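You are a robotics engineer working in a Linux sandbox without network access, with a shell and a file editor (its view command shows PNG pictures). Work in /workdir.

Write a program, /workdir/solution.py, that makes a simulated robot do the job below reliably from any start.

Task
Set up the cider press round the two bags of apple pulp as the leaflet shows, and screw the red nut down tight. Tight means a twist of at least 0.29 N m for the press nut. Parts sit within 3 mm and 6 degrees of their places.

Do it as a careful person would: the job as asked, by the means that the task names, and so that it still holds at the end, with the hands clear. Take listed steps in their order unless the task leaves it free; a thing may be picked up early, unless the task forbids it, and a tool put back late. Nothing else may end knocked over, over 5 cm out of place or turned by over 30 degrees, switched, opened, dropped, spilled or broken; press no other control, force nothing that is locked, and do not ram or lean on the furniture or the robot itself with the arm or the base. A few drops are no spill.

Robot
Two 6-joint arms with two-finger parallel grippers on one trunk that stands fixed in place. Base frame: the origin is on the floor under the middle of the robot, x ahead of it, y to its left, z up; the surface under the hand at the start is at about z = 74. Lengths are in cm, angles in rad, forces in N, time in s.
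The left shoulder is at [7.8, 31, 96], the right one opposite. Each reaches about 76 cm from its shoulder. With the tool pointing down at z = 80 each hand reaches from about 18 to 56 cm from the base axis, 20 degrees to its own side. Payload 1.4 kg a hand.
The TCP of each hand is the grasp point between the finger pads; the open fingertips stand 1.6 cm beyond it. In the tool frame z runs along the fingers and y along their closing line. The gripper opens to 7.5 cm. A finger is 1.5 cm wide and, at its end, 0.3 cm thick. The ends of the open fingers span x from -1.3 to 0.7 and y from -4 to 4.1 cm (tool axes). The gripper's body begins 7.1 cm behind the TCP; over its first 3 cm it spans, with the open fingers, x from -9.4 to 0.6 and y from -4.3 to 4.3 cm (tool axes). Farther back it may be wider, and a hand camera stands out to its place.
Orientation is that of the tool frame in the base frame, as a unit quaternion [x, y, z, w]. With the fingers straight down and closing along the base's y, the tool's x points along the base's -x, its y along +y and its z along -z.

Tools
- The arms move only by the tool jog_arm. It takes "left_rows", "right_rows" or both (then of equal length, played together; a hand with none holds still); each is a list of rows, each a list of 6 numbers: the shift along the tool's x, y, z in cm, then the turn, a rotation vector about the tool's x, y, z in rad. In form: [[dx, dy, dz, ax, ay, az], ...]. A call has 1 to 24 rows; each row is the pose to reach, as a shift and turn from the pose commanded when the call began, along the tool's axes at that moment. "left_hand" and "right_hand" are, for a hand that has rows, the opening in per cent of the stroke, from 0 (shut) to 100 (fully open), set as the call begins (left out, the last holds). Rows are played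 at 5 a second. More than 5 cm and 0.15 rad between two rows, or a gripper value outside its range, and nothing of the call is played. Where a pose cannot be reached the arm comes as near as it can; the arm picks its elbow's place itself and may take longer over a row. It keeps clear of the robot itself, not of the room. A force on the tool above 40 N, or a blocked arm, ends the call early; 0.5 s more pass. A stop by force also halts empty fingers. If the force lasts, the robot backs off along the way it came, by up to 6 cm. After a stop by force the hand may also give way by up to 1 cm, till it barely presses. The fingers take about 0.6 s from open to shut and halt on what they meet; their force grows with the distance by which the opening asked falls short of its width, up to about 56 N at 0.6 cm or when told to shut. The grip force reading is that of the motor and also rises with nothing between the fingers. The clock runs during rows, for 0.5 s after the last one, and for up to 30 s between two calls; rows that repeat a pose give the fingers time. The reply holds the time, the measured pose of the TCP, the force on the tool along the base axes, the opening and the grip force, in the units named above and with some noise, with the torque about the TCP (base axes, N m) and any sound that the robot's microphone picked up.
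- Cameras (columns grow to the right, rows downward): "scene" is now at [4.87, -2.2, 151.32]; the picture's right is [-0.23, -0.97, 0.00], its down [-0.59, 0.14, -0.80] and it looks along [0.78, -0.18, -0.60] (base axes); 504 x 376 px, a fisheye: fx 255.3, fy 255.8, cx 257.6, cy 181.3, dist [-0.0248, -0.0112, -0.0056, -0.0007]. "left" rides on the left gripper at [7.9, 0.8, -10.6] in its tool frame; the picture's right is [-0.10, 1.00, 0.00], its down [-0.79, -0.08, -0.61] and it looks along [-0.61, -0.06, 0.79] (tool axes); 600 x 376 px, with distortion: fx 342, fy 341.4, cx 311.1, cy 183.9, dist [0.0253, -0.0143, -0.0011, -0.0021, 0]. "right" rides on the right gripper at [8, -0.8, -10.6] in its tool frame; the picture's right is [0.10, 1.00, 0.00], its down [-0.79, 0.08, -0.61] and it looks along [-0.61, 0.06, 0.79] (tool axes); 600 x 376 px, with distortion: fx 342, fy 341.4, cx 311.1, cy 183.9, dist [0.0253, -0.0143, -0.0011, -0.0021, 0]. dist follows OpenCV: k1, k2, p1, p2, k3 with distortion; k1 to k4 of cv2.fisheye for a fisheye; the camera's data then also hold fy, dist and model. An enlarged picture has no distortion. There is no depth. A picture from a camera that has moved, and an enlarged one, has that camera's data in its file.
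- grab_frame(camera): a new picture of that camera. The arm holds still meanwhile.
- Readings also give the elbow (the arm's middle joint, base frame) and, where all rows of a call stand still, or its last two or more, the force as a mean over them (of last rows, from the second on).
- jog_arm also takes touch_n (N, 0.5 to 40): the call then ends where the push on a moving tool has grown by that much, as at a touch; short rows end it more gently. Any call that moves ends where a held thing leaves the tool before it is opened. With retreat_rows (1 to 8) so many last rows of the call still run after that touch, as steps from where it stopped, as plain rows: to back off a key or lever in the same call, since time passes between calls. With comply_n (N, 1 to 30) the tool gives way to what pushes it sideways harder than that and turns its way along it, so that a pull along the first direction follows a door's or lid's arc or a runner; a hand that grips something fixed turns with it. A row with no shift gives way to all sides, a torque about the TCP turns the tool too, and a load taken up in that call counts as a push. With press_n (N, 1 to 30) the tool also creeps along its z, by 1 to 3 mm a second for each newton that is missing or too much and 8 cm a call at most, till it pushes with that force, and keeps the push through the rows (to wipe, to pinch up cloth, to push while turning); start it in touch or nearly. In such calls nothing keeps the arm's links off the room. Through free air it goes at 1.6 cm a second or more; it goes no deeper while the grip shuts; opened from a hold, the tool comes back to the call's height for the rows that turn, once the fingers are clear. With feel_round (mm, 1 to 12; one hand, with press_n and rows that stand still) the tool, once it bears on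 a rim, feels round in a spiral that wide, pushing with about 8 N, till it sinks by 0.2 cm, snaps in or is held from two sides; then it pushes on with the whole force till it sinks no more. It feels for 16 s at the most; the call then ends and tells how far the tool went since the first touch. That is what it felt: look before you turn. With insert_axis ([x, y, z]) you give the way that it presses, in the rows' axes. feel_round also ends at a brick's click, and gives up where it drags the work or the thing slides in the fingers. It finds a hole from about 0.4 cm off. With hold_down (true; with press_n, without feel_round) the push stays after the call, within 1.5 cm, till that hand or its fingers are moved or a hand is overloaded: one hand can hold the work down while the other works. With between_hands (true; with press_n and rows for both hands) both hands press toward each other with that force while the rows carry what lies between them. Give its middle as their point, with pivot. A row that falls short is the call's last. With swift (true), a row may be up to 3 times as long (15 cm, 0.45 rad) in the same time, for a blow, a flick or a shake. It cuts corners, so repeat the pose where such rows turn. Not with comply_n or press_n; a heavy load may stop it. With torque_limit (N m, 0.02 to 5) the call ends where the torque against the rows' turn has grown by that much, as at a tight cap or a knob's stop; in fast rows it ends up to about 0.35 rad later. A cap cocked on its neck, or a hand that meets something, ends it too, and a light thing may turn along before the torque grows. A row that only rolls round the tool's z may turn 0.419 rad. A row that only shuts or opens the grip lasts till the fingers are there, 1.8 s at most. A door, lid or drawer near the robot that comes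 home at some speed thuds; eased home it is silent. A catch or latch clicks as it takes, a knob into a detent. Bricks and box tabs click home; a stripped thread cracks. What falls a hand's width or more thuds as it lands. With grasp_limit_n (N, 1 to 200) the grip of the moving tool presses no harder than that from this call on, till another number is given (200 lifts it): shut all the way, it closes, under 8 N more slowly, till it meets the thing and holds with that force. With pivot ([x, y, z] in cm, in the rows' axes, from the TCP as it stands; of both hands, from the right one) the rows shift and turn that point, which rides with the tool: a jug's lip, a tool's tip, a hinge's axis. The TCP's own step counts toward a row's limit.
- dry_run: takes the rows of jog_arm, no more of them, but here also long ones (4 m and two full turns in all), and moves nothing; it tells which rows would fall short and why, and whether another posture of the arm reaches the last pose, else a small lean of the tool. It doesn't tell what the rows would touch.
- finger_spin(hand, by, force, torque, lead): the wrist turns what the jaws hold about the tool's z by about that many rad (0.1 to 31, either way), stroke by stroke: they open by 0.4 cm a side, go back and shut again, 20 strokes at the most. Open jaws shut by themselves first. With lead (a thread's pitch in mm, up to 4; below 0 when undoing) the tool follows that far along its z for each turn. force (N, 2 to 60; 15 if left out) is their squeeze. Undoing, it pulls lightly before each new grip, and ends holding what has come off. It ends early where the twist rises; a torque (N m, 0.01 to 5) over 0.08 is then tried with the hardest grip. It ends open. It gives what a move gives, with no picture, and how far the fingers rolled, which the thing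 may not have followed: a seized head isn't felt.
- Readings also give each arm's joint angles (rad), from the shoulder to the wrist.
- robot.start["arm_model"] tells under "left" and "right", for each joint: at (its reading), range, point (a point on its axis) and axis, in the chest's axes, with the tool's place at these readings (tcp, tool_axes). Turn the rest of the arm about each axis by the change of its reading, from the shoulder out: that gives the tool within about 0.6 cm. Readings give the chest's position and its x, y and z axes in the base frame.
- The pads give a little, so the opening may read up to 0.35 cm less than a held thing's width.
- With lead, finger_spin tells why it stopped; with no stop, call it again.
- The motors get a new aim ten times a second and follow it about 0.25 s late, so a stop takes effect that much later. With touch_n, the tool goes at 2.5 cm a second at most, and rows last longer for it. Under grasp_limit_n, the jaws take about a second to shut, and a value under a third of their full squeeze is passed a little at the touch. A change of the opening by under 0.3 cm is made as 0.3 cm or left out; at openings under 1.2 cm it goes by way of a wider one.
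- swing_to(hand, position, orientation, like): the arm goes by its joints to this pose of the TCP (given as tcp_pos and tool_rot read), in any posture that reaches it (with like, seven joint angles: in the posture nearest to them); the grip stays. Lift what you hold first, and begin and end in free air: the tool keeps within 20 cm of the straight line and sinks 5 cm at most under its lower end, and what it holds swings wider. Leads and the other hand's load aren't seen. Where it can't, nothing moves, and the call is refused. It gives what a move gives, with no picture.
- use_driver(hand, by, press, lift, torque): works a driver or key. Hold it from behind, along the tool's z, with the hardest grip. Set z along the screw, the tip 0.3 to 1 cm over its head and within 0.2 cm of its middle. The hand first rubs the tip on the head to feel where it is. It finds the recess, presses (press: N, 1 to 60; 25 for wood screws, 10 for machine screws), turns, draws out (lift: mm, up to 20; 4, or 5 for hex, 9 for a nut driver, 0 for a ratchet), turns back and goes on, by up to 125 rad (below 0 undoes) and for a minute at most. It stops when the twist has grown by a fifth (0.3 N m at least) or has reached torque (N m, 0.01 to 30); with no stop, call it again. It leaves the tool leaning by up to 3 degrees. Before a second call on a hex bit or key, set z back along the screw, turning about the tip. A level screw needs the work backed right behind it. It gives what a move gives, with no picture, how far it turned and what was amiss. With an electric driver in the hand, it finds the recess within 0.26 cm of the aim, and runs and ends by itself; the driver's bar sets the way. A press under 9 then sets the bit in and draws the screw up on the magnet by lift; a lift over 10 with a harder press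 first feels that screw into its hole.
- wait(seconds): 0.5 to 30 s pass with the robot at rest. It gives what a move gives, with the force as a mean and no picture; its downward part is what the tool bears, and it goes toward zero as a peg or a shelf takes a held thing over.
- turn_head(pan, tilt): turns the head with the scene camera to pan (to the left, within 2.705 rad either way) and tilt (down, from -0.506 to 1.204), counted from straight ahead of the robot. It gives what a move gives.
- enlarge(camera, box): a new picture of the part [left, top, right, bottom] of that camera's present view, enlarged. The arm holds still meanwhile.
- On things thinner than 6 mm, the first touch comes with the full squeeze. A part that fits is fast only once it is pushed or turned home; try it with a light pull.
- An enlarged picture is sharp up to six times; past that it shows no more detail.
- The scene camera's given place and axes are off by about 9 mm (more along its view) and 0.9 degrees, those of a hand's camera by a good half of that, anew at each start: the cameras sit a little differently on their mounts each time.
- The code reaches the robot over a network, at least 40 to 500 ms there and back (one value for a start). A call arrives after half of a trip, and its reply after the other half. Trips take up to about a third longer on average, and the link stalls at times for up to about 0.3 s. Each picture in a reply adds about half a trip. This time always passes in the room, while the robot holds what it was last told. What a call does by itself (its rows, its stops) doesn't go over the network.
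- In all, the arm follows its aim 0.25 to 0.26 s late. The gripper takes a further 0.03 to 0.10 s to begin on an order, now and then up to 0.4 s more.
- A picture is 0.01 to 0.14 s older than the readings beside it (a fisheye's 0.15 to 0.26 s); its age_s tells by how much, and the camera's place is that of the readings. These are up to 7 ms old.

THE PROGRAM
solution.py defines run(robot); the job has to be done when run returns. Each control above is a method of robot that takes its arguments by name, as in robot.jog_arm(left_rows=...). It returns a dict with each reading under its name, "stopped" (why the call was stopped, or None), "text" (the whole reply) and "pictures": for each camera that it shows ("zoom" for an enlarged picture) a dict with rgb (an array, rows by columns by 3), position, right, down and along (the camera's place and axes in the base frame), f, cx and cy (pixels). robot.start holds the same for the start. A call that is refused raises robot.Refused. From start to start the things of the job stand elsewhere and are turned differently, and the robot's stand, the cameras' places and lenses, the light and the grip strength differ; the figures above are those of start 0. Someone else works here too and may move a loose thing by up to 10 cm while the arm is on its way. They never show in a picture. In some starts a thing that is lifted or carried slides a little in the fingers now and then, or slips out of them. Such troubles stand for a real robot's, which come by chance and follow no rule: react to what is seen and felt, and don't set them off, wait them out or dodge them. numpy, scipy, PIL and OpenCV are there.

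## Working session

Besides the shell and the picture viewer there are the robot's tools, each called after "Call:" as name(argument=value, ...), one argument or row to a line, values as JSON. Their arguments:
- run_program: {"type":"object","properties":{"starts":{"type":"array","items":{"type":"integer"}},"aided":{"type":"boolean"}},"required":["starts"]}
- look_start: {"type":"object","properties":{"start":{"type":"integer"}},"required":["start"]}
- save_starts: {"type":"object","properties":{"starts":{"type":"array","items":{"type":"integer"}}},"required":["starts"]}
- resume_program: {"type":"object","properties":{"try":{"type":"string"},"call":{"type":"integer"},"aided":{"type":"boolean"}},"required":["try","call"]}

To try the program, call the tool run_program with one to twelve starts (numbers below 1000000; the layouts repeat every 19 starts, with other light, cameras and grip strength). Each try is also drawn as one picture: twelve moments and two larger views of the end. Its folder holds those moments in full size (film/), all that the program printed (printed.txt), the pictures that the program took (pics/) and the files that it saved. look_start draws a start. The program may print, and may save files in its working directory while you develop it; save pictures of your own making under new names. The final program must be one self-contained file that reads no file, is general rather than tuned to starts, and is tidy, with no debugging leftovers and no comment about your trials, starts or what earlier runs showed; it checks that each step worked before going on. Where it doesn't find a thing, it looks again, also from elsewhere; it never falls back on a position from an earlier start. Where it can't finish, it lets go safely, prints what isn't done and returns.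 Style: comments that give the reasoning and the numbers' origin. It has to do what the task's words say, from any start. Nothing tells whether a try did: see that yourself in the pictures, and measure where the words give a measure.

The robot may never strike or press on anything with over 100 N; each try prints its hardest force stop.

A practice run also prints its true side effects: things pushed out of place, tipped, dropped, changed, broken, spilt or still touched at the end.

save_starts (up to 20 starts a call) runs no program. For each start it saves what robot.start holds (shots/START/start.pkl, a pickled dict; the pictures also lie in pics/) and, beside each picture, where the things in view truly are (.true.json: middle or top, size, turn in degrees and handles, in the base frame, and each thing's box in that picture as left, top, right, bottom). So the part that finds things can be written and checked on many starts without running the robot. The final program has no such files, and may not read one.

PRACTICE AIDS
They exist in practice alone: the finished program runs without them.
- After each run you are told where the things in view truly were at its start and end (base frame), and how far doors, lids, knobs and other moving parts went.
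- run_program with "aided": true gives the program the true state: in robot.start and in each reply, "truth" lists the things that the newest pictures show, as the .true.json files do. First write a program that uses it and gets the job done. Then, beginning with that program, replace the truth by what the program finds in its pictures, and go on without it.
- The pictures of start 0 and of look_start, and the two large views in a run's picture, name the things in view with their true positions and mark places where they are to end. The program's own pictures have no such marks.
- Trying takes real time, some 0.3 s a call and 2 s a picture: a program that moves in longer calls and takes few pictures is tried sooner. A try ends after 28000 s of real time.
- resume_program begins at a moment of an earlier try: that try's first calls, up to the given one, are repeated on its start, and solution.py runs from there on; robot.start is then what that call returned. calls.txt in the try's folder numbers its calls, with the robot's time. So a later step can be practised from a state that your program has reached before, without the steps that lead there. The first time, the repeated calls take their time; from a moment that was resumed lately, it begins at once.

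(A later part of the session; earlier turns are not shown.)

```bash
cd /workdir && cat src/h_work.py
```

```text
# --------------------------------------------------------------------------
# Taking a part and setting it into a place
# --------------------------------------------------------------------------

NEARLY = 1.0    # a part that is no farther than this from its place is shifted there without being taken out


def approach(bench, thing, grips):
    """Brings the open fingers close before a thing, and finds it from there.

    Tells whether the grip is still about as good as planned, now that the thing's pose is better known.
    """
    arm, kind, grip = grips.arm, thing.kind, grips.only([0])
    planned = pick_costs(grip, thing, bench.obstacles())[0]

    def target(back):
        return backed_off(thing.world @ grip.T[0], back, grip.askew)

    arm.intent = target(0)
    bench.travel(arm, arm.errors.joints_for(target(stand_off(kind))), min(grip.widths[0] + GAPE, STROKE))
    for back, extra in ((stand_off(kind), 0.3), (2.0, 0.08)):
        arm.move(target(back))
        arm.settle(target(back), 0.25)
        prior = np.c_[thing.doubt, spread((extra, extra, 0), (0, 0, 10 * extra), thing.world)]
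        if bench.look(arm, bench.grab(arm), thing, prior)[0] < 0.55:
            bench.phantoms.append(thing.world)
            thing.quality = 0.0
            raise Trouble(f"the {kind.name} isn't where it was seen")
        thing.quality = 1.0
        if back > 2 and pick_costs(grip, thing, bench.obstacles())[0] > planned + 4:
            return False
    return True


def grasp(bench, thing, grips):
    """Closes the fingers on the thing that they have approached; returns its pose in the hand."""
    arm, grip, width = grips.arm, grips.T[0], grips.widths[0]
    bench.changed = True
    for back, within in ((0.5, 0.15), (0.0, 0.1)):
        target = backed_off(thing.world @ grip, back, grips.askew)
        arm.move(target, 0.5)
        arm.settle(target, within, tries=3)
    hold = inv(arm.hand.T) @ thing.world
    arm.grip(0)
    if not -0.6 - 2 * grips.askew < arm.width - width < 0.6:
        thing.quality = 0.0
        arm.grip(min(width + GAPE, STROKE))
        withdraw(arm, stand_off(thing.kind), grips.askew)
        raise Trouble(f"the fingers didn't close on the {thing.kind.name}")
    # The pads square the part up and centre it; along their faces it stays as it was.
    return from_row(to_row(hold @ grip) * [1, 0, 1, 0, 1, 0]) @ inv(grip)


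def pick(bench, thing, grips, lift=3.0):
    """Takes a thing and lifts it."""
    arm = grips.arm
    thing.T = grasp(bench, thing, grips)
    thing.parent, thing.doubt, arm.held = arm.hand, None, thing
    arm.move(backed_off(arm.hand.T, lift, True) if grips.askew else raised(arm.hand.T, lift), 0.6)


def withdraw(arm, distance, askew=False):
    """Draws the open fingers back, slowly at first, as far as the joints allow."""
    way = np.array([backed_off(arm.hand.T, back, askew) for back in np.linspace(0, distance, 7)])
    room = arm.leeway(way, arm.width)
    way = way[np.cumprod(room >= min(room[0] - 0.01, 0)) > 0]
    arm.move(way[:3][-1], 0.4)
    if len(way) > 3:
        arm.move(way[-1])
    arm.intent = None


def check_hold(bench, arm, askew=False):
    """Looks how the held thing lies in the fingers, and where the hand is."""
    thing, before = arm.held, arm.held.T
    loose = 3 if thing.kind in (BAG, HOOP) else 1
    usual = spread((0.15, 0.04 * loose, 0.15), (0.5 * loose, 1.2 * loose, 0.5 * loose), thing.T, PAD)
    views = bench.grab(arm, thing)
    share, rest = (0, 0) if askew else bench.look(
        arm, views, thing, usual if thing.doubt is None else np.c_[thing.doubt, 0.4 * usual])
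    if share < 0.6:
        # It has turned or slid between the pads, by however much.
        turns = [np.zeros(3)] + [angle * axis for axis in np.eye(3) for angle in (-44, -33, -22, -11, 11, 22, 33, 44)]
        if askew:   # most likely the pads have squared it up, or half so
            axes = thing.kind.grips[:, :3, 1] @ thing.T[:3, :3].T
            square = np.degrees(np.cross(axes[axes[:, 1].argmax()], EY))
            turns += [share * square + angle * EY for share in (0.5, 1.05) for angle in (-14, 0, 14)]
        guesses = [shift(*PAD) @ turned(*turn) @ shift(*-PAD) @ thing.T for turn in turns]
        bench.choose(arm, views, thing, guesses, lambda T: spread((0.5, 0.15, 0.6), 4, T, PAD))
        share, rest = bench.look(arm, views, thing, spread(0.15, 2, thing.T, PAD))
    if share < 0.6:
        thing.T, thing.quality = before, thing.quality - 0.5    # unseen twice, it is set down and sought anew
        raise Trouble(f"the {thing.kind.name} isn't in the fingers as it was")
    thing.quality = 1.0
    if rest < 0.55:
        raise Trouble("the things round the hand aren't where they were seen")


def foot_of(arm):
    """The middle of the held thing's underside, in the hand's frame."""
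    points = apply(arm.held.T, arm.held.kind.points)
    heights = points @ arm.hand.T[2, :3]
    return points[heights < heights.min() + 0.5].mean(0)


def lower(arm, target, end, entry, wiggles=()):
    """Creeps down from free air until the hand is `end` over the target or is held up; returns its height.

    The arm is soft: 4.5 mm more lag than in free air is a push of a few newtons. Held up
    by that, it rubs the part in ever wider circles (wiggles: each one's middle and radius) until it slips in.
    It steers only down to `entry`, from where the part is led.
    """
    foot, wiggles = foot_of(arm), list(wiggles)
    miss = arm.miss(target, foot)
    start = height = aim = -miss[2]
    lag = 1.2       # as much as friction may swallow before the arm sets out
    while height > end and arm.force[2] < 20:
        if height - aim < lag + 0.45:
            step = 0.25 if min(start - height, height - end) < 0.9 else 0.5
            aim -= step
            path = shift(z=aim)[None]
        elif wiggles and height > end + 0.55:
            step, (middle, radius) = np.inf, wiggles.pop(0)
            arm.trim[:2] += 0.5 * miss[:2]
            circle = middle + radius * rot(np.outer(np.linspace(0, 2 * np.pi, 9), EZ))[:, 0]
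            path = shift(z=aim) @ pose(p=np.r_[circle, np.zeros((1, 3))])
        else:
            break
        arm.follow(arm.errors.joints_for(path @ target), 0.4)
        miss = arm.miss(target, foot)
        moved, height = height + miss[2], -miss[2]
        print("     %.2f %.2f lag %.2f" % (aim, height, height - aim), miss[:2], arm.force, "w" * (step > 9))
        if moved > 0.5 * step:
            lag = height - aim
            arm.trim[:2] += 0.7 * miss[:2] * (height > entry)
    return height


def seat(bench, arm, place):
    """Brings the held thing into a place, still holding it; returns the turn in which it will lie."""
    thing, costs = arm.held, put_costs(present_grip(arm), place, bench.obstacles())[:, 0]
    if not np.isfinite(costs.min()):
        raise Trouble(f"the {thing.kind.name} is held so that it can't be set down there")
    nearly = place.error(thing)[0] < NEARLY and not place.led
    goal = place.turns[gap(place.world @ place.turns, thing.world)[1].argmin() if nearly else costs.argmin()]

    def target(offset=(0, 0, 0)):
        return place.world @ shift(*offset) @ goal @ inv(thing.T)

    def aim_at(offset, speed, aside=0.0):
        arm.move(target(offset), speed)
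        arm.settle(target(offset), 0.15, foot_of(arm))
        check_hold(bench, arm)
        bias = shift(*aside * unit((thing.world - arm.camera.world)[:2, 3]))
        arm.settle(bias @ target(offset), 0.05, foot_of(arm), 8)
        return bias

    arm.intent = target()
    if not nearly:
        first, hover = place.way_in
        bench.travel(arm, arm.errors.joints_for(target(first)))
        arm.settle(target(first), 0.2, foot_of(arm))
        check_hold(bench, arm)
        bench.changed = True
        # Trays and the table differ by 4 mm, so a part that is only set down is lowered until it is felt to stand.
        end = -0.7 if place.base is None else place.drop + (-0.1 if place.led else 0.25)
        # The wider circle lies towards the side that the part came from, so that a stave doesn't shove a bag.
        outward = place.world[:3, :3] @ (np.array(first) * [0.1, 0.1, 0])
        entry, wiggles = (hover[2] - 0.4, ((0, 0.4), (outward, 0.7))) if place.led else (-np.inf, ())
        # If it doesn't go in, it is tried a little nearer and farther, as the hand's camera judges that least well.
        for aside in (0, 0, 0.25, -0.25, 0.5, -0.5) if place.led else (0, 0.12, -0.12, 0.25):
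            height = lower(arm, aim_at(hover, 0.6, aside) @ target(), end, entry, wiggles)
            if height < place.drop + (0.45 if place.base else 0.8):
                break
        else:
            arm.move(target(hover))
            raise Trouble(f"the {thing.kind.name} doesn't go down into its place")
    if place.base and not place.led:
        aim_at((0, 0, place.drop), 0.4)
    return goal


def let_go(bench, arm, thing):
    """Opens the fingers so far that they have as much room outside as they have to the thing."""
    # The command is eased to where the hand is, or the arm would spring when the fingers open.
    arm.follow([arm.q], 0.4)
    way = np.array([backed_off(arm.hand.T, distance) for distance in (0, 0.75, 1.5, 3.0)])
    openings = np.minimum(arm.width + LET_GO + np.arange(0, 1.5, 0.2), STROKE)
    inside, outside = (np.array([clearance(arm, way, opening, bodies).min() for opening in openings])
                       for bodies in ([thing], bench.obstacles(thing)))
    if arm.held:
        thing.hang_on(None)
        thing.doubt, arm.held = spread(0.15, 1.5), None
    arm.grip(openings[np.argmax(np.minimum(inside, np.minimum.accumulate(outside)) - 0.1 * openings)])


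def set_down(bench, arm):
    """Rids a hand of its load by feel alone: on a bare spot, or as the last resort on whatever is under it."""
    thing, grip = arm.held, present_grip(arm)
    try:
        spot = resting_place(bench, thing, [grip])[2]
        if spot:
            turn = spot.turns[put_costs(grip, spot, bench.obstacles())[:, 0].argmin()]
            bench.travel(arm, arm.errors.joints_for(raised(spot.world @ turn @ grip.T[0], 3.5)))
    except (Trouble, bench.robot.Refused) as trouble:
        print(f"Trouble: {trouble}")
    bench.changed, thing.quality = True, 0.0
    lower(arm, raised(arm.hand.T, TABLE - apply(thing.world, thing.kind.points)[:, 2].min()), -2.0, -np.inf)
    let_go(bench, arm, thing)
    withdraw(arm, 5.0)


def put(bench, arm, place):
    """Sets the held thing into a place, lets go, and looks where it has come to rest."""
    thing = arm.held
    goal = seat(bench, arm, place)
    let_go(bench, arm, thing)
    thing.T, thing.parent, place.thing = place.T @ goal, place.base, thing
    withdraw(arm, stand_off(thing.kind))
    views = bench.grab(arm, thing)
    for prior in (spread((0.2, 0.2, 0.15), (1, 1, 2), thing.world), spread(0.7, 7)):
        if bench.look(arm, views, thing, prior)[0] > 0.6:
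            return
    thing.quality = 0.0
    raise Trouble(f"the {thing.kind.name} didn't stay where it was put")


# --------------------------------------------------------------------------
# Moving the pan, and screwing the nut down
# --------------------------------------------------------------------------

WITHIN_REACH = 47.5     # with the spindle farther out than this, the places behind it can't be reached
TIGHT = 0.45            # N m; the task asks for 0.29, and the reading is only good to about 0.1


def way_to_draw(bench):
    """How far the pan should be drawn towards the robot, without its rim passing the table's edge."""
    beyond = max((inv(arm.errors.base(arm.errors.state)) @ bench.pan.T)[0, 3] for arm in bench.arms) - WITHIN_REACH
    return min(beyond + 2.5, bench.pan.T[0, 3] - 10.5 - bench.area[0, 0]) if beyond > 0 else 0.0


def draw_pan_near(bench):
    """Slides the pan towards the robot by its rim; pulled by the spindle, it would tip."""
    pan = bench.pan
    goal = shift(-way_to_draw(bench)) @ pan.T
    options = []
    for arm in bench.arms:
        grips = all_grips(arm, PAN)
        site = (pan.T @ grips.T)[:, :2, 3] - pan.T[:2, 3]
        aside = np.abs(np.arctan2(site[:, 1], -site[:, 0]))     # pulled off its middle, it swings round
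        options.append(grips.plus(5 * aside + pick_costs(grips, pan, bench.obstacles())
                                  + pick_costs(grips, Node(goal, kind=PAN), bench.obstacles(pan))))
    grips = min(options, key=lambda grips: grips.cost)
    if not np.isfinite(grips.cost):
        raise Trouble("no hand can draw the pan near")
    if not approach(bench, pan, grips):
        return
    arm, hold = grips.arm, grasp(bench, pan, grips)
    target = shift(goal[0, 3] - pan.T[0, 3]) @ arm.hand.T
    arm.move(target, 0.5)
    # The arm gives by some 6 cm before the pan follows; at 9 cm, about 25 N, something is in the way.
    while arm.miss(target, PAD)[0] < -0.5 and arm.trim[0] > -9:
        arm.trim[:2] += arm.miss(target, PAD)[:2].clip((-2, -0.5), (2, 0.5))
        arm.follow([arm.errors.joints_for(target)], 0.4)
    arm.trim[:2] = 0
    moved = arm.hand.T @ hold
    pan.T = flat(*moved[:2, 3], TABLE, yaw_of(moved))
    let_go(bench, arm, pan)
    withdraw(arm, 5.0)
    bench.survey()


def best_stroke(bench, nut):
    """The grip on the nut that allows the longest turn clockwise, and that turn (rad)."""
    angles = rad(np.arange(0, 201, 10))
    turned_nut = nut.world @ pose(rot(-angles[:, None] * EZ))
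    options = []
    for arm in bench.arms:
        grips = all_grips(arm, NUT)
        grips = grips.plus(pick_costs(grips, nut, bench.obstacles()))
        if len(grips.T):
            T = turned_nut @ grips.T[:, None]
            free = arm.leeway(T, STROKE) > 0.07
            free &= arm.leeway(backed_off(T, stand_off(NUT)), STROKE) > 0.03
            arcs = angles[np.cumprod(free, axis=1).sum(1).clip(1) - 1]
            idle = np.abs(arm.q - arm.rest).max() < 0.1     # changing hands takes time
            costs = 0.3 * grips.costs - np.minimum(arcs, np.pi) + 0.5 * idle
            k = costs.argmin()
            options.append((costs[k], grips.only([k]), min(arcs[k], np.pi)))
    if not options or min(options, key=lambda option: option[0])[2] < 0.3:
        raise Trouble("no hand can turn the nut")
    return min(options, key=lambda option: option[0])[1:]


def turn_nut(bench, nut):
    """Gives the nut one stroke; returns by how much it turned (rad), and the twist at the end."""
    grips, arc = best_stroke(bench, nut)
    if not approach(bench, nut, grips):
        return 0.0, False
    grasp(bench, nut, grips)
    arm, hold = grips.arm, inv(grips.arm.hand.T) @ nut.world
    start, angle, before, twist = nut.world, 0.0, arm.moment[2], 0.0
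    for goal in np.linspace(0, arc, int(arc / 0.55) + 2)[1:]:
        # A light push makes the thread take, and lets the hand follow the nut down.
        sunk = (arm.hand.T @ hold)[2, 3] - start[2, 3] - 0.35
        path = shift(z=sunk) @ start @ pose(rot(-np.linspace(angle, goal, 5)[1:, None] * EZ)) @ inv(hold)
        arm.follow(arm.errors.joints_for(path), 1.0, torque_limit=TIGHT)
        angle, twist = goal, arm.moment[2] - before
        print("   turn %.2f" % goal, arm.miss(path[-1], hold[:3, 3]), arm.force, arm.moment, arm.reply["stopped"])
        if arm.reply["stopped"] or twist > 0.7:
            break
    now = arm.hand.T @ hold
    nut.place(shift(z=now[2, 3] - start[2, 3]) @ start @ flat(yaw=yaw_of(inv(start) @ now)))
    nut.doubt, stopped = spread((0.03, 0.03, 0.15), (0.3, 0.3, 4)), arm.reply["stopped"] or twist > 0.7
    let_go(bench, arm, nut)
    withdraw(arm, stand_off(NUT))
    return -wrap(yaw_of(inv(start) @ now) + np.pi / 2) + np.pi / 2, bool(stopped)
```

```bash
cd /workdir && cat src/f_plan.py
```

```text
# --------------------------------------------------------------------------
# Planning: which hand takes a part how, and by which way it goes
# --------------------------------------------------------------------------

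FAR = 3.0       # clearances beyond this are all as good
GAPE = 1.5      # by how much the fingers open wider than what they are to take
LET_GO = 0.7    # and than what they let go of, at the least
LEVEL = 0.15        # the fingers point down at least this much (the sine), or the hand would lie on the table
AWKWARD = 10    # the cost from which a plan leaves hardly any room for errors
RANDOM = np.random.default_rng(0)   # one stream for all plans, so that a second try goes another way
# The plate on which the arms stand juts out over the table.
BASE_PLATE = Shape().box((-20, -40, 70), (14.3, 40, 85), edges=None).finish(120)


def clearance(arm, T, width, bodies, load=None, shy=()):
    """For each tool pose, the least gap between the bodies and the arm with its load.

    shy: bodies that are less well known or topple at a touch; narrow gaps to them count as half as wide.
    """
    balls = gripper_balls(arm.side, np.broadcast_to(width, len(T)))
    carried = apply(T @ load.T, load.kind.points) if load else np.zeros((len(T), 0, 3))
    elbow, forearm, wrist, motor = np.moveaxis(arm_points(arm.side, inverse(arm.side, T)), 1, 0)
    links = np.stack([wrist, motor] + [forearm + k * (elbow - forearm) for k in (0, 0.15, 0.3, 0.5)], 1)
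    points = np.concatenate([apply(T, balls[..., :3]), carried, links], 1).reshape(-1, 3)
    radii = np.tile(np.r_[balls[0, :, 3], np.zeros(carried.shape[1]), np.full(6, 4.5)], len(T))
    # Only the fingertips may come close to the table, as trays have rims and holders.
    gaps = points[:, 2] - radii - TABLE - np.where(radii > 0.45, 1.6, 0)
    for body in bodies + [Node(arm.errors.base(arm.errors.state), shape=BASE_PLATE)]:
        corners = apply(body.world, body.shape.corners)
        for group, radius in ((radii <= 1, 1), (radii > 1, 4.5)):
            near = in_box(points, corners.min(0) - FAR - radius, corners.max(0) + FAR + radius)
            near = near[group[near]]
            found = body.shape.distance(apply(inv(body.world), points[near]), FAR + radius)
            found -= radii[near]
            gaps[near] = np.minimum(gaps[near], found - (body in shy) * (found / 2).clip(0, 0.8))
    # The camera on its stalk can also meet the arm's own forearm.
    camera = T[:, :3] @ np.r_[CAMERA_MIDDLE * [1, arm.side, 1], 1]
    own = np.linalg.norm(links[:, 2:] - camera[:, None], axis=-1).min(1) - 7.5
    return np.minimum(np.minimum(gaps.reshape(len(T), -1).min(1), 3 * own), FAR)


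def backed_off(T, distance, askew=False):
    """The tool drawn back, half along its fingers and half upward; from a skewed grip, along its fingers alone."""
    return pose(T[..., :3, :3], T[..., :3, 3] + distance * unit(EZ * (not askew) - T[..., :3, 2]))


def raised(T, height):
    return shift(z=height) @ T


def stand_off(kind):
    """How far back the fingertips are well clear of a part that they are to take."""
    return 5.5 if kind in (BAG, STAVE) else 4.5


class Grips:
    """Ways in which one arm may hold a part: the tool's poses on it, the widths, and what each costs so far.

    askew: whether the fingers close askew on it.
    """

    def __init__(self, arm, T, widths, costs, askew=False):
        good = np.flatnonzero(np.isfinite(costs))
        good = good[np.argsort(costs[good])]
        self.arm, self.T, self.widths, self.costs, self.askew = arm, T[good], widths[good], costs[good], askew

    def plus(self, costs):
        return Grips(self.arm, self.T, self.widths, self.costs + costs, self.askew)

    def only(self, index):
        return Grips(self.arm, self.T[index], self.widths[index], self.costs[index], self.askew)

    def few(self, count=14):
        """The cheapest of each attitude."""
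        attitudes = np.rint(self.T[:, :3, 1:3].reshape(-1, 6) * 8) + 0.0
        return self.only(np.sort(np.unique(attitudes, axis=0, return_index=True)[1])[:count])

    @property
    def cost(self):
        return self.costs.min(initial=np.inf)


def all_grips(arm, kind):
    return Grips(arm, kind.grips, kind.widths, kind.costs)


def present_grip(arm):
    return Grips(arm, inv(arm.held.T)[None], np.array([arm.width]), np.zeros(1))


def strain(arm, ways, widths):
    """The cost of ways (lists of tool poses) for the joints: they like room, and a tool that hangs down."""
    room = arm.leeway(ways, np.reshape(widths, (-1, 1))).min(1)
    lean = np.degrees(np.arccos(-ways[:, 0, 2, 2].clip(-1, 1)))
    cost = 6 * np.maximum(0.3 - room, 0) + 200 * np.maximum(0.05 - room, 0) + (lean / 45) ** 2
    for T in arm.shunned:
        distance, angle = gap(T, ways[:, 0])
        cost += 4 * np.exp(-(distance / 3) ** 2 - (angle / 0.4) ** 2)
    return np.where(room > 0, cost, np.inf)


def rate(arm, ways, widths, bodies, graze=0.0, target=None):
    """The cost of each way with the gaps that it leaves; infinite where it can't be gone."""
    cost = strain(arm, ways, widths) if len(ways) else np.zeros(0)
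    shy = [body for body in bodies if body.kind is STAVE and body.parent is None and body is not target]
    reached = np.flatnonzero(np.isfinite(cost))
    for first in range(0, len(reached), 200):       # in lots, to spare the memory
        lot = reached[first:first + 200]
        free = clearance(arm, ways[lot].reshape(-1, 4, 4), widths[lot].repeat(ways.shape[1]), bodies, shy=shy)
        free = free.reshape(len(lot), -1).min(1)
        cost[lot] += np.where(free + graze > (-0.3 if arm.held else -0.1),
                              3 * np.maximum(0.8 - free, 0) + 30 * np.maximum(0.1 - graze - free, 0), np.inf)
    return cost


def pick_costs(grips, thing, bodies):
    """The cost of taking a thing where it lies, by each of the grips."""
    T = thing.world @ grips.T
    cost, down = np.full(len(T), np.inf), T[:, 2, 2] < -LEVEL
    if down.any():
        ways = [backed_off(T[down], k * stand_off(thing.kind), grips.askew) for k in (0, 0.25, 0.6, 1)]
        ways += [raised(T[down], 3)] * (not grips.askew)    # a skewed grip leaves by the way it came
        openings = np.minimum(grips.widths[down] + GAPE, STROKE)
        cost[down] = rate(grips.arm, np.stack(ways, 1), openings, bodies, target=thing)
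    return cost


def pad_share(kind, square, widths, moves):
    """How much of the worse pad meets its face of the part, when it is moved from where it lies square on it."""
    spots = apply(moves, PAD_SPOTS - PAD)
    closing = moves[:, None, :3, 1] / moves[:, None, 1, 1:2]
    met = [apply(square, spots + closing * (side * widths[:, None, None] / 2 - spots[..., 1:2])) for side in (-1, 1)]
    return (kind.shape.distance(np.reshape(met, (-1, 3)), 0.2) < 0.05).reshape(2, len(moves), -1).mean(2).min(0)


def skewed_grips(arm, thing, bodies):
    """Fingers that close askew turn the part, or hold it by two edges; that serves where nothing else reaches.

    Such grips are bred from the square ones: round by round, the best are changed at random, by less and less.
    """
    kind = thing.kind
    k = np.flatnonzero((thing.world @ kind.grips)[:, 2, 2] < 0)
    rows = np.zeros((len(k), 6))
    for scale in (1, 0.7, 0.5, 0.35, 0.25, 0.15, 0.1):
        parents = RANDOM.integers(len(k), size=2500)
        k, rows = k[parents], rows[parents] + scale * RANDOM.normal(size=(2500, 6)) * [0.5, 0, 0.5, 0.35, 0.1, 0.35]
        square, moves = kind.grips[k] @ shift(*PAD), from_row(rows)
        skews, shares = np.arccos(moves[:, 1, 1].clip(0.3, 1)), pad_share(kind, square, kind.widths[k], moves)
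        grips, widths = square @ moves @ shift(*-PAD), kind.widths[k] / np.cos(skews) + np.tan(skews) - 0.3
        costs, T = 6 * skews ** 2 + 0.6 / (shares + 0.02), thing.world @ grips
        openings = np.minimum(widths + GAPE, STROKE)
        margins = np.min([15 * arm.leeway(backed_off(T, back, True), openings) for back in (0, 2, stand_off(kind))]
                         + [20 * (-LEVEL - T[:, 2, 2]) + 0.5], 0)
        hopeful = np.argsort(costs + 8 * np.maximum(0.8 - margins, 0))[:700]    # clearances take long to work out
        margins = np.minimum(margins[hopeful], 0.3 + clearance(arm, T[hopeful], openings[hopeful], bodies))
        best = hopeful[np.argsort(costs[hopeful] + 8 * np.maximum(0.8 - margins, 0))[:100]]
        k, rows = k[best], rows[best]
    # Beyond some 45 degrees, the part would squirt out.
    grips = Grips(arm, grips[best], widths[best], np.where((shares > 0.1) & (skews < 0.85), costs, np.inf)[best], True)
    return grips.plus(pick_costs(grips, thing, bodies))


def way_to(place, T):
    """The tool's poses on the way into a place and out again; T is its pose in the place's frame."""
    way_in = [place.world @ shift(*offset) @ T for offset in place.way_in]
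    seated = place.world @ shift(z=place.drop) @ T
    halves = [(a + b) / 2 for a, b in zip(way_in, way_in[1:] + [seated])]
    return np.stack([seated] + way_in + halves + [backed_off(seated, k * stand_off(place.kind)) for k in (0.4, 1)], -3)


def put_costs(grips, place, bodies):
    """The cost of setting a part into a place, for each of the turns that will do and each grip."""
    T = place.turns[:, None] @ grips.T
    down = (place.world @ T)[..., 2, 2] < -LEVEL
    costs = np.full(down.shape, np.inf)
    if down.any():
        # A round part has the same few poses over and over; each is rated once.
        widths = np.broadcast_to(grips.widths, down.shape)[down]
        _, first, same = np.unique(np.c_[T[down].reshape(-1, 16), widths].round(3) + 0.0, axis=0,
                                   return_index=True, return_inverse=True)
        costs[down] = rate(grips.arm, way_to(place, T[down][first]), widths[first] + LET_GO, bodies,
                           place.graze)[same.ravel()]
    return costs


def resting_place(bench, thing, holds, onward=None):
    """A bare spot to which one of the holds can bring a thing, and from which an onward grip can take it.

    Returns the cost, that hold and the place. A held thing is laid on its side if it can't well be stood up.
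    """
    best, ground = (np.inf, None, None), bench.ground()
    for rest in thing.kind.rests[:None if holds[0].arm.held else 1]:
        if best[0] > 2 * AWKWARD:
            best = min(best, best_spot(bench, thing, ground.spots(thing, *rest), holds, onward), key=lambda option: option[0])
    return best


def best_spot(bench, thing, spots, holds, onward):
    """Spots are first ranked by the joints' strain alone, which is quick."""
    kind, bodies = thing.kind, bench.obstacles(thing)
    spots = spots[RANDOM.permutation(len(spots))[:900]]
    holds, onward = [grips.few() for grips in holds], [grips.few() for grips in onward or []]
    turns = kind.alike[::1 + len(kind.alike) // 7]

    def rough(options):
        best = np.full(len(spots), np.inf)
        for grips in options:
            T = (turns[:, None] @ grips.T).reshape(-1, 4, 4)
            for grip, width, cost in zip(T, *np.tile([grips.widths, grips.costs], len(turns))):
                if len(spots) and (spots[0] @ grip)[2, 2] < -LEVEL:
                    ways = np.stack([spots @ grip, raised(spots @ grip, 4)], 1)
                    best = np.minimum(best, cost + strain(grips.arm, ways, width + GAPE))
        return best

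    # A spot hard by other things would leave no room for the hand.
    points = apply(spots, kind.points[::4])
    room = np.min([body.shape.distance(apply(inv(body.world), points.reshape(-1, 3)), 6.0) for body in bodies],
                  axis=0).reshape(points.shape[:2]).min(1)
    estimates = rough(holds) + (rough(onward) if onward else 0) + np.where(room > 1, 0.4 * (6 - room), np.inf)
    best = np.inf, None, None
    for count, k in enumerate(np.argsort(estimates)[:120]):
        if not np.isfinite(estimates[k]) or (count > 15 and best[0] < estimates[k] + 3):
            break
        place = Place(kind, spots[k], ((0, 0, 2.6), (0, 0, 0.9)))
        hold = min((grips.plus(put_costs(grips, place, bodies).min(0)) for grips in holds), key=lambda g: g.cost)
        cost = hold.cost + 0.4 * (6 - room[k])
        if onward and cost < best[0]:
            cost += min(grips.plus(pick_costs(grips, Node(spots[k] @ turn, kind=kind), bodies)).cost
                        for grips in onward for turn in turns)
        if cost < best[0]:
            best = cost, hold, place
    return best


def plan(bench, place, things):
    """How to get one of the things into a place, or nearer to that: the cost, the thing, its grips, and where it goes."""
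    bodies = bench.obstacles()
    held = [arm for arm in bench.arms if arm.held]
    onward = [grips.plus(put_costs(grips, place, bench.obstacles(*things[:len(things) == 1])).min(0))
              for grips in (all_grips(arm, place.kind) for arm in bench.arms)]
    if held:
        grips = present_grip(held[0])
        direct = [(held[0].held, grips.plus(put_costs(grips, place, bodies).min(0)))]
    else:
        direct = [(thing, grips.plus(pick_costs(grips, thing, bodies)))
                  for thing in things for grips in onward]
    thing, grips = min(direct, key=lambda option: option[1].cost)
    best = grips.cost, thing, grips, place
    if best[0] < AWKWARD:
        return best
    # If one hand can't do it in one go, or only barely, the part is set down on the way and taken anew.
    holds = {thing: [present_grip(held[0])] if held else
             [grips.plus(pick_costs(grips, thing, bodies)) for grips in (all_grips(arm, place.kind) for arm in bench.arms)]
             for thing in things}
    for thing in sorted(holds, key=lambda thing: min(grips.cost for grips in holds[thing]))[:2]:
        if any(len(grips.T) for grips in holds[thing]):
            cost, grips, spot = resting_place(bench, thing, holds[thing], onward)
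            if cost + 1 < best[0]:
                best = cost + 1, thing, grips, spot
    # Where it goes from a skewed grip is planned once it is seen how it hangs in the fingers.
    for thing, arm in itertools.product(things if not held and best[0] > 2 * AWKWARD else [], bench.arms):
        grips = skewed_grips(arm, thing, bodies)
        if grips.cost + 2 * AWKWARD < best[0]:
            best = grips.cost + 2 * AWKWARD, thing, grips, None
    return best


def way_up(arm, q, width, bodies):
    """Joint angles that lead straight up from these until the hand and its load are in the clear."""
    heights = np.arange(0, 12.1, 1.0)
    T = np.array([raised(arm.errors.true_pose(q), height) for height in heights])
    path, room = arm.errors.joints_for(T), clearance(arm, T, width, bodies, arm.held)
    barred = (room < min(room[0] - 0.1, 0.4)) | (slack(arm.side, path, width) < min(slack(arm.side, q, width) - 0.01, 0.05))
    merit = np.where(np.cumsum(barred) > 0, -np.inf, np.minimum(room, 2.2) - 0.07 * heights)
    return np.r_[[q], path[1:merit.argmax() + 1]]


def find_path(arm, start, goal, width, bodies):
    """Joint angles that lead from start to goal: a tree grows from each, over random poses, until they meet."""
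    end_poses = arm.errors.true_pose(np.array([start, goal]))
    end_room = clearance(arm, end_poses, width, bodies, arm.held)
    least_slack = min(slack(arm.side, np.array([start, goal]), width).min() - 0.01, 0.05)

    def free(q):
        # Fast moves stray by a centimetre, hence the margin; less will do near the slow ends.
        T = arm.errors.true_pose(q)
        distance, angle = gap(T[:, None], end_poses)
        needed = (end_room - 0.15 + 0.15 * (distance + 8 * angle)).min(1).clip(max=margin)
        return (clearance(arm, T, width, bodies, arm.held) > needed) & (slack(arm.side, q, width) > least_slack)

    def length(a, b):
        return np.linalg.norm((a - b) * [40, 40, 30, 18, 18, 10], axis=-1)     # each joint's usual lever

    def passable(a, b):
        count = int(length(a, b) / 1.3) + 2
        q = a + np.outer(np.arange(1, count) / count, b - a)
        return free(q[(count - 2) % 6 // 2::6]).all() and free(q).all()

    def shortened(route):
        if len(route) < 3:
            return route
        last = next(k for k in range(len(route) - 1, 0, -1) if k == 1 or passable(route[0], route[k]))
        return route[:1] + shortened(route[last:])

    for margin, count in ((1.8, 80), (1.2, 250), (0.6, 500)):
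        if passable(start, goal):
            return np.array([goal])
        T = arm.errors.true_pose(start + np.outer(RANDOM.uniform(-0.3, 1.3, count).clip(0, 1), goal - start))
        wander = RANDOM.normal(size=(count, 6)) * [6, 6, 3, 0.2, 0.2, 0.3] * np.linspace(0.1, 2 / margin, count)[:, None]
        T = pose(rot(wander[:, 3:]) @ T[:, :3, :3], T[:, :3, 3] + wander[:, :3] + np.outer(RANDOM.uniform(0, 13, count), EZ))
        upward = np.array([raised(end, height) for height in (3, 6, 9, 12) for end in end_poses])
        nodes = arm.errors.joints_for(np.r_[upward, T])
        nodes = nodes[slack(arm.side, nodes, width) > 0.05]
        trees = [[start]], [[goal]]     # each holds the routes from its root
        for node in nodes[free(nodes)] if len(nodes) else []:
            joined = []
            for tree in trees:
                nearest = sorted(tree, key=lambda route: length(route[-1], node))[:2]
                route = next((route for route in nearest if passable(route[-1], node)), None)
                if route:
                    tree.append(route + [node])
                    joined.append(route)
            if len(joined) == 2:
                return np.array(shortened(joined[0] + [node] + joined[1][::-1])[1:])
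    raise Trouble(f"no free way for the {arm.name} arm")
```

```bash
cd /workdir && cat src/g_bench.py
```

```text
# --------------------------------------------------------------------------
# What is where: kept up to date from the scene camera and the hands' cameras
# --------------------------------------------------------------------------

class Bench:
    """The robot and the things before it. The world is the scene camera's, levelled on the pan."""

    def __init__(self, robot):
        self.robot = robot
        self.arms = [Arm(robot, "left"), Arm(robot, "right")]
        self.eye = self.view = self.fence = self.area = None
        self.pan = Node(np.eye(4), kind=PAN)
        self.things, self.phantoms = [], []
        self.changed = True     # whether anything was moved since the last panorama

    def obstacles(self, *ignored):
        known = [self.fence, self.pan] + self.things if self.fence else []
        return [body for body in known if body not in ignored + tuple(arm.held for arm in self.arms)]

    def travel(self, arm, q, opening=None):
        """Takes an arm to joint angles by a free way, after the other has made room."""
        for other in self.arms:
            if other is not arm and q is not arm.rest:
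                self.park(other)
        width = arm.width if opening is None else max(arm.width, opening)
        bodies = self.obstacles()
        up, down = (way_up(arm, end, width, bodies) for end in (arm.q, q))
        across = find_path(arm, up[-1], down[-1], width, bodies)
        if len(up) > 1:
            arm.follow(up[1:], 1.5)
        arm.trim = arm.trim * (arm.held is not None) * np.r_[EZ, 0, 0, 0]
        for corner in across:
            arm.follow([corner], opening=opening)
        if len(down) > 1:
            arm.settle(arm.errors.true_pose(down[-1]), 0.3)
            arm.follow(down[-2::-1], 1.2)

    def park(self, arm):
        if np.abs(arm.q - arm.rest).max() > 0.1:
            self.travel(arm, arm.rest)
        if arm.adrift:
            arm.swing_home()

    def zoom(self, centre, half):
        """An enlargement of the scene camera's view, about these tangents of the viewing angles."""
        box = fisheye_box(self.robot.start["pictures"]["scene"], centre - half, centre + half)
        return self.robot.enlarge(camera="scene", box=box)["pictures"]["zoom"]

    def panorama(self):
        """The whole table in eight enlargements, with both arms out of the way."""
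        for arm in self.arms:
            self.park(arm)
        if self.eye is None:
            self.robot.turn_head(pan=0.0, tilt=1.0)
        tiles = [self.zoom(np.array(centre), 0.225) for centre in itertools.product((-0.6, -0.2, 0.2, 0.6), (-0.2, 0.22))]
        picture = stitch(tiles, (-0.81, -0.41), (0.81, 0.43))
        self.eye = self.eye or Node(camera_pose(picture))
        self.view, self.changed = View(picture, self.eye), False
        self.eye.sill = find_sill(self.view)
        return self.view

    def ground(self):
        view = self.panorama() if self.changed else self.view
        return Ground(view, self.obstacles(), self.area)

    def survey(self):
        """Checks the loose and the doubtful things against a new panorama, and looks for those that are missing."""
        view = self.panorama()
        self.relocate_pan(view)
        for thing in self.loose() + [thing for thing in self.things if thing.parent is self.pan and not thing.quality]:
            others = [body for body in [self.pan] + self.things if body is not thing]
            probe = Node(thing.world, kind=thing.kind)
            prior = spread(0.3, 5) if thing.parent else spread((0.15, 0.15, 0), (0, 0, 2), probe.T)
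            share, count = agreement([settle(view, probe, others, prior)])
            if thing.parent and share > 0.6:
                thing.place(probe.T)
                thing.quality, thing.doubt = 1.0, prior
            elif thing.quality < SURE or (count > 25 and share < 0.5):
                self.forget(thing)
        finder = Finder(view, [self.pan] + self.things, self.phantoms, WORK_AREA)
        self.things += finder.accept(SURE)
        self.fence = find_fence(view, self.pan, self.things)
        if self.area is None:
            # The table reaches at least as far as the parts on it do, and the trays a little farther.
            points = np.vstack([apply(thing.world, thing.kind.points)[:, :2] for thing in [self.pan] + self.things])
            self.area = np.array([points.min(0) - 2, points.max(0) + 2])
            self.area[0, 0] = table_edge(view, self.pan, points[:, 0].min()) + 1
        if not self.phantoms:       # while nothing has misled the hands, a part that half shows will be standing
            self.things += finder.accept(LIKELY, self.on_table)
        self.find(view, True, LIKELY)

    def find(self, view, fallen, least):
        area = self.area + [[-3, -12], [8, 12]]     # a part may have been moved, or have toppled
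        self.things += Finder(view, [self.pan] + self.things, self.phantoms, area, fallen).accept(least, self.on_table)

    def forget(self, thing):
        self.things.remove(thing)
        thing.parent = None

    def on_table(self, thing):
        """Whether a thing is near the others, and not a drawing on the leaflet."""
        x, y = thing.T[:2, 3]
        behind = self.view.on_level(self.view.project(thing.T[None, :3, 3]), TABLE + 1)
        return x > self.area[0, 0] - 3 and self.area[0, 1] - 12 < y < self.area[1, 1] + 12 \
            and self.fence.shape.distance(behind)[0] > 0

    def complete(self):
        return len(self.things) == sum(kind.count for kind in KINDS)

    def hunt(self):
        """Looks from the hands' cameras, at each tray and before and behind the pan, for what the head doesn't see."""
        for (ahead, aside, turn), arm in itertools.product(((0, 30, -30), (0, 38, 30), (16, 8, 0), (-10, 8, 0)), self.arms):
            if self.complete() or any(arm.held for arm in self.arms):
                break
            picture = self.peer(arm, self.pan.T[:3, 3] + [ahead, aside * arm.side, 3], STROKE, turn * arm.side, 0, 0)
            view = picture and View(picture, arm.camera)
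            if view and self.look(arm, [view])[1] > 0.55:
                for fallen in (False, True):
                    self.find(view, fallen, SURE)

    def loose(self, kind=None):
        """The things that are neither in the press nor in a hand."""
        return [thing for thing in self.things if thing.parent is None and kind in (None, thing.kind)]

    def pan_stands(self, view):
        """Whether the pan is still where it is thought to be."""
        probe = Node(self.pan.T, kind=PAN)
        outline = settle(view, probe, self.things, spread((0.3, 0.3, 0), (0, 0, 1.5)))
        return agreement([outline])[0] > 0.65 and gap(probe.T, self.pan.T)[0] < 0.3

    def relocate_pan(self, view):
        start, first = self.pan.T, self.pan.doubt is None
        if not first:
            outline = settle(view, self.pan, self.things, spread((0.3, 0.3, 0), (0, 0, 1.5)))
            if agreement([outline])[0] > 0.7:
                return face_pan(view, self.pan, self.things)
        if not find_pan(view, self.pan, self.things, level_camera=first):
            self.pan.T = start
            raise Trouble("the pan isn't to be seen")
        self.pan.doubt = spread((0.04, 0.04, 0), (0, 0, 0.15))

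    def review(self, things):
        """Fits things that stand in the press to the head's view; with the arms away, that is good to a millimetre."""
        for arm in self.arms:
            self.park(arm)
        view = self.overlook(self.pan, 0.21)
        if not self.pan_stands(view):
            raise Trouble("the pan has been moved")
        settle(view, self.pan, self.things, spread((0.1, 0.1, 0), (0, 0, 0.5)))
        for thing in things:
            probe = Node(thing.world, kind=thing.kind)
            others = [body for body in [self.pan] + self.things if body is not thing]
            share, count = agreement([settle(view, probe, others, spread((0.25, 0.25, 0.03), (0.3, 0.3, 2), probe.T))])
            if share > 0.7:
                thing.place(probe.T)
            elif share < 0.45 and count > 30:
                thing.quality = 0.0
                raise Trouble(f"the {thing.kind.name} isn't where it was put")

    def overlook(self, thing, half=0.17):
        """An enlarged view of a thing from the head."""
        seen = (inv(self.eye.T) @ thing.world)[:3, 3]
        return View(self.zoom(seen[:2] / seen[2], half), self.eye)

    def grab(self, arm, thing=None):
        """A view of the hand's camera; and one of a thing from the head, as the first hardly tells its distance."""
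        views = [View(self.robot.grab_frame(camera=arm.name)["pictures"][arm.name], arm.camera)]
        return views + [self.overlook(thing)] if thing else views

    def look(self, arm, views, focus=None, prior=None):
        """Fits the hand's pose, and one thing's within a prior, to the views.

        Returns the share of that thing's outline which is found, and the same for all the rest.
        """
        bodies = [self.pan] + self.things + arm.parts
        eye = arm.camera.world[:3, 3]
        around = [body for body in [self.pan] + self.things
                  if body is not focus and np.linalg.norm(body.world[:3, 3] - eye) < 45]
        priors = {arm.hand: root(arm.errors.prior(arm.q)[0]), **{body: body.doubt for body in around}}
        if focus:
            priors[focus] = focus.doubt if prior is None else prior
        means = {node: node.T for node in priors}

        def outlines(things, views):
            return [Outline(view, thing, bodies + arm.bulk() * (view.camera is self.eye))
                    for view in views for thing in things]

        for scale in (1, 0.35) if np.abs(priors[arm.hand][3:]).max() > 0.015 else (1,):
            search(outlines(around, views[:1]), arm.hand, scale * priors[arm.hand], 800)
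        for scale in (1, 0.3) if focus else ():
            search(outlines([focus], views), focus, scale * priors[focus], 800)
        own, others = outlines([focus] * bool(focus), views), outlines(around, views[:1])
        covariances = refine(own + others + outlines(arm.fingers + around, views[1:]), priors, means)
        # The arm's bulk is only roughly known, so what the head fails to see doesn't count against the thing.
        share = max(share * min(count / 20, 1) for share, count in (agreement(own), agreement(own[:1])))
        rest, count = agreement(others)
        rest = rest if count > 40 else share
        self.note(arm, views, focus, share, rest, means, covariances)
        if rest > 0.55:
            arm.errors.learn(arm.q, arm.hand.T, covariances[arm.hand])
        elif count > 40:    # perhaps the hand is farther off than the filter thinks possible
            arm.errors.covariance += np.diag(0.15 * Errors.SIGMAS) ** 2
        arm.hand.T = arm.errors.true_pose(arm.q)
        for node in around + [focus] * bool(focus):
            if node is focus and share > 0.55:
                node.doubt = root(covariances[node] + np.diag(np.repeat([0.025, rad(0.3)], 3) ** 2))
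            elif node is not self.pan or rest <= 0.55:
                node.T = means[node]
        return share, rest

    def choose(self, arm, views, thing, guesses, prior):
        """Fits a thing from each of several guesses, and leaves it where most of its outline is found."""
        bodies, fits = [self.pan] + self.things + arm.parts, []
        for thing.T in guesses:
            for scale in (1, 0.3):
                outlines = [Outline(view, thing, bodies + arm.bulk() * (view.camera is self.eye)) for view in views]
                search(outlines, thing, scale * prior(thing.T), 300)
            refine(outlines, {thing: prior(thing.T)})
            share, count = agreement(outlines)
            fits.append(((share - 0.5) * np.sqrt(count), thing.T))
        thing.T = max(fits, key=lambda fit: fit[0])[1]

    def note(self, *args):
        pass

    def peer(self, arm, target, opening, turn, pitch, roll):
        """A picture of a point from the hand's camera, at about these angles; None where the arm can't get there."""
        heading = np.degrees(np.arctan2(*(target - shoulder(arm.side))[1::-1]))
        # The point is to lie some 30 cm before the camera, in the part of the picture above the fingers.
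        T = np.array([tool_pose(target, heading + turn, pitch + more, roll) @ shift(5, 0, -back)
                      for more in (0, 12, 24, 36) for back in (24, 21, 18)])
        good = (arm.leeway(T, STROKE) > 0.12) & (clearance(arm, T, STROKE, self.obstacles()) >= FAR)
        if not good.any():
            return None
        self.travel(arm, arm.errors.joints_for(T[good.argmax()]), opening)
        arm.take_in(self.robot.wait(seconds=0.7))
        return self.robot.grab_frame(camera=arm.name)["pictures"][arm.name]

    def calibrate(self, arm):
        """Learns the arm's errors from views of the pan, and the camera's mount from its own fingers."""
        shots, arm.errors = [], Errors(arm.side)
        arm.take_in(arm.reply)
        for opening_and_angles in ((2.5, 0, 30, 0), (5.0, 25, 12, 15), (3.5, -25, 20, -15)):
            picture = self.peer(arm, self.pan.T[:3, 3] + 4 * EZ, *opening_and_angles)
            if picture:
                shots.append((picture, arm.width))
                self.fit_mount(arm, shots)
                self.look(arm, [View(picture, arm.camera)])
        # Had the pan been moved meanwhile, that would have passed for an error of the arm.
        self.park(arm)
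        if not self.pan_stands(self.overlook(self.pan)):
            raise Trouble("the pan has been moved")
        arm.calibrated = True

    def fit_mount(self, arm, shots):
        hand = Node(np.eye(4))
        camera, prior = Node(arm.camera.T, hand), spread((0.4, 0.4, 0.9), 0.3)
        rigs = [(View(picture, camera), [Node(shift(y=side * width / 2), hand, FINGER_SHAPES[side]) for side in (1, -1)])
                for picture, width in shots]

        def outlines():
            return [Outline(view, finger, fingers) for view, fingers in rigs for finger in fingers]

        for scale in (1.1, 0.6, 0.2) if len(shots) == 1 else (0.2,):
            search(outlines(), camera, scale * prior)
        refine(outlines(), {camera: prior}, {camera: arm.mount})
        arm.camera.T = camera.T
```

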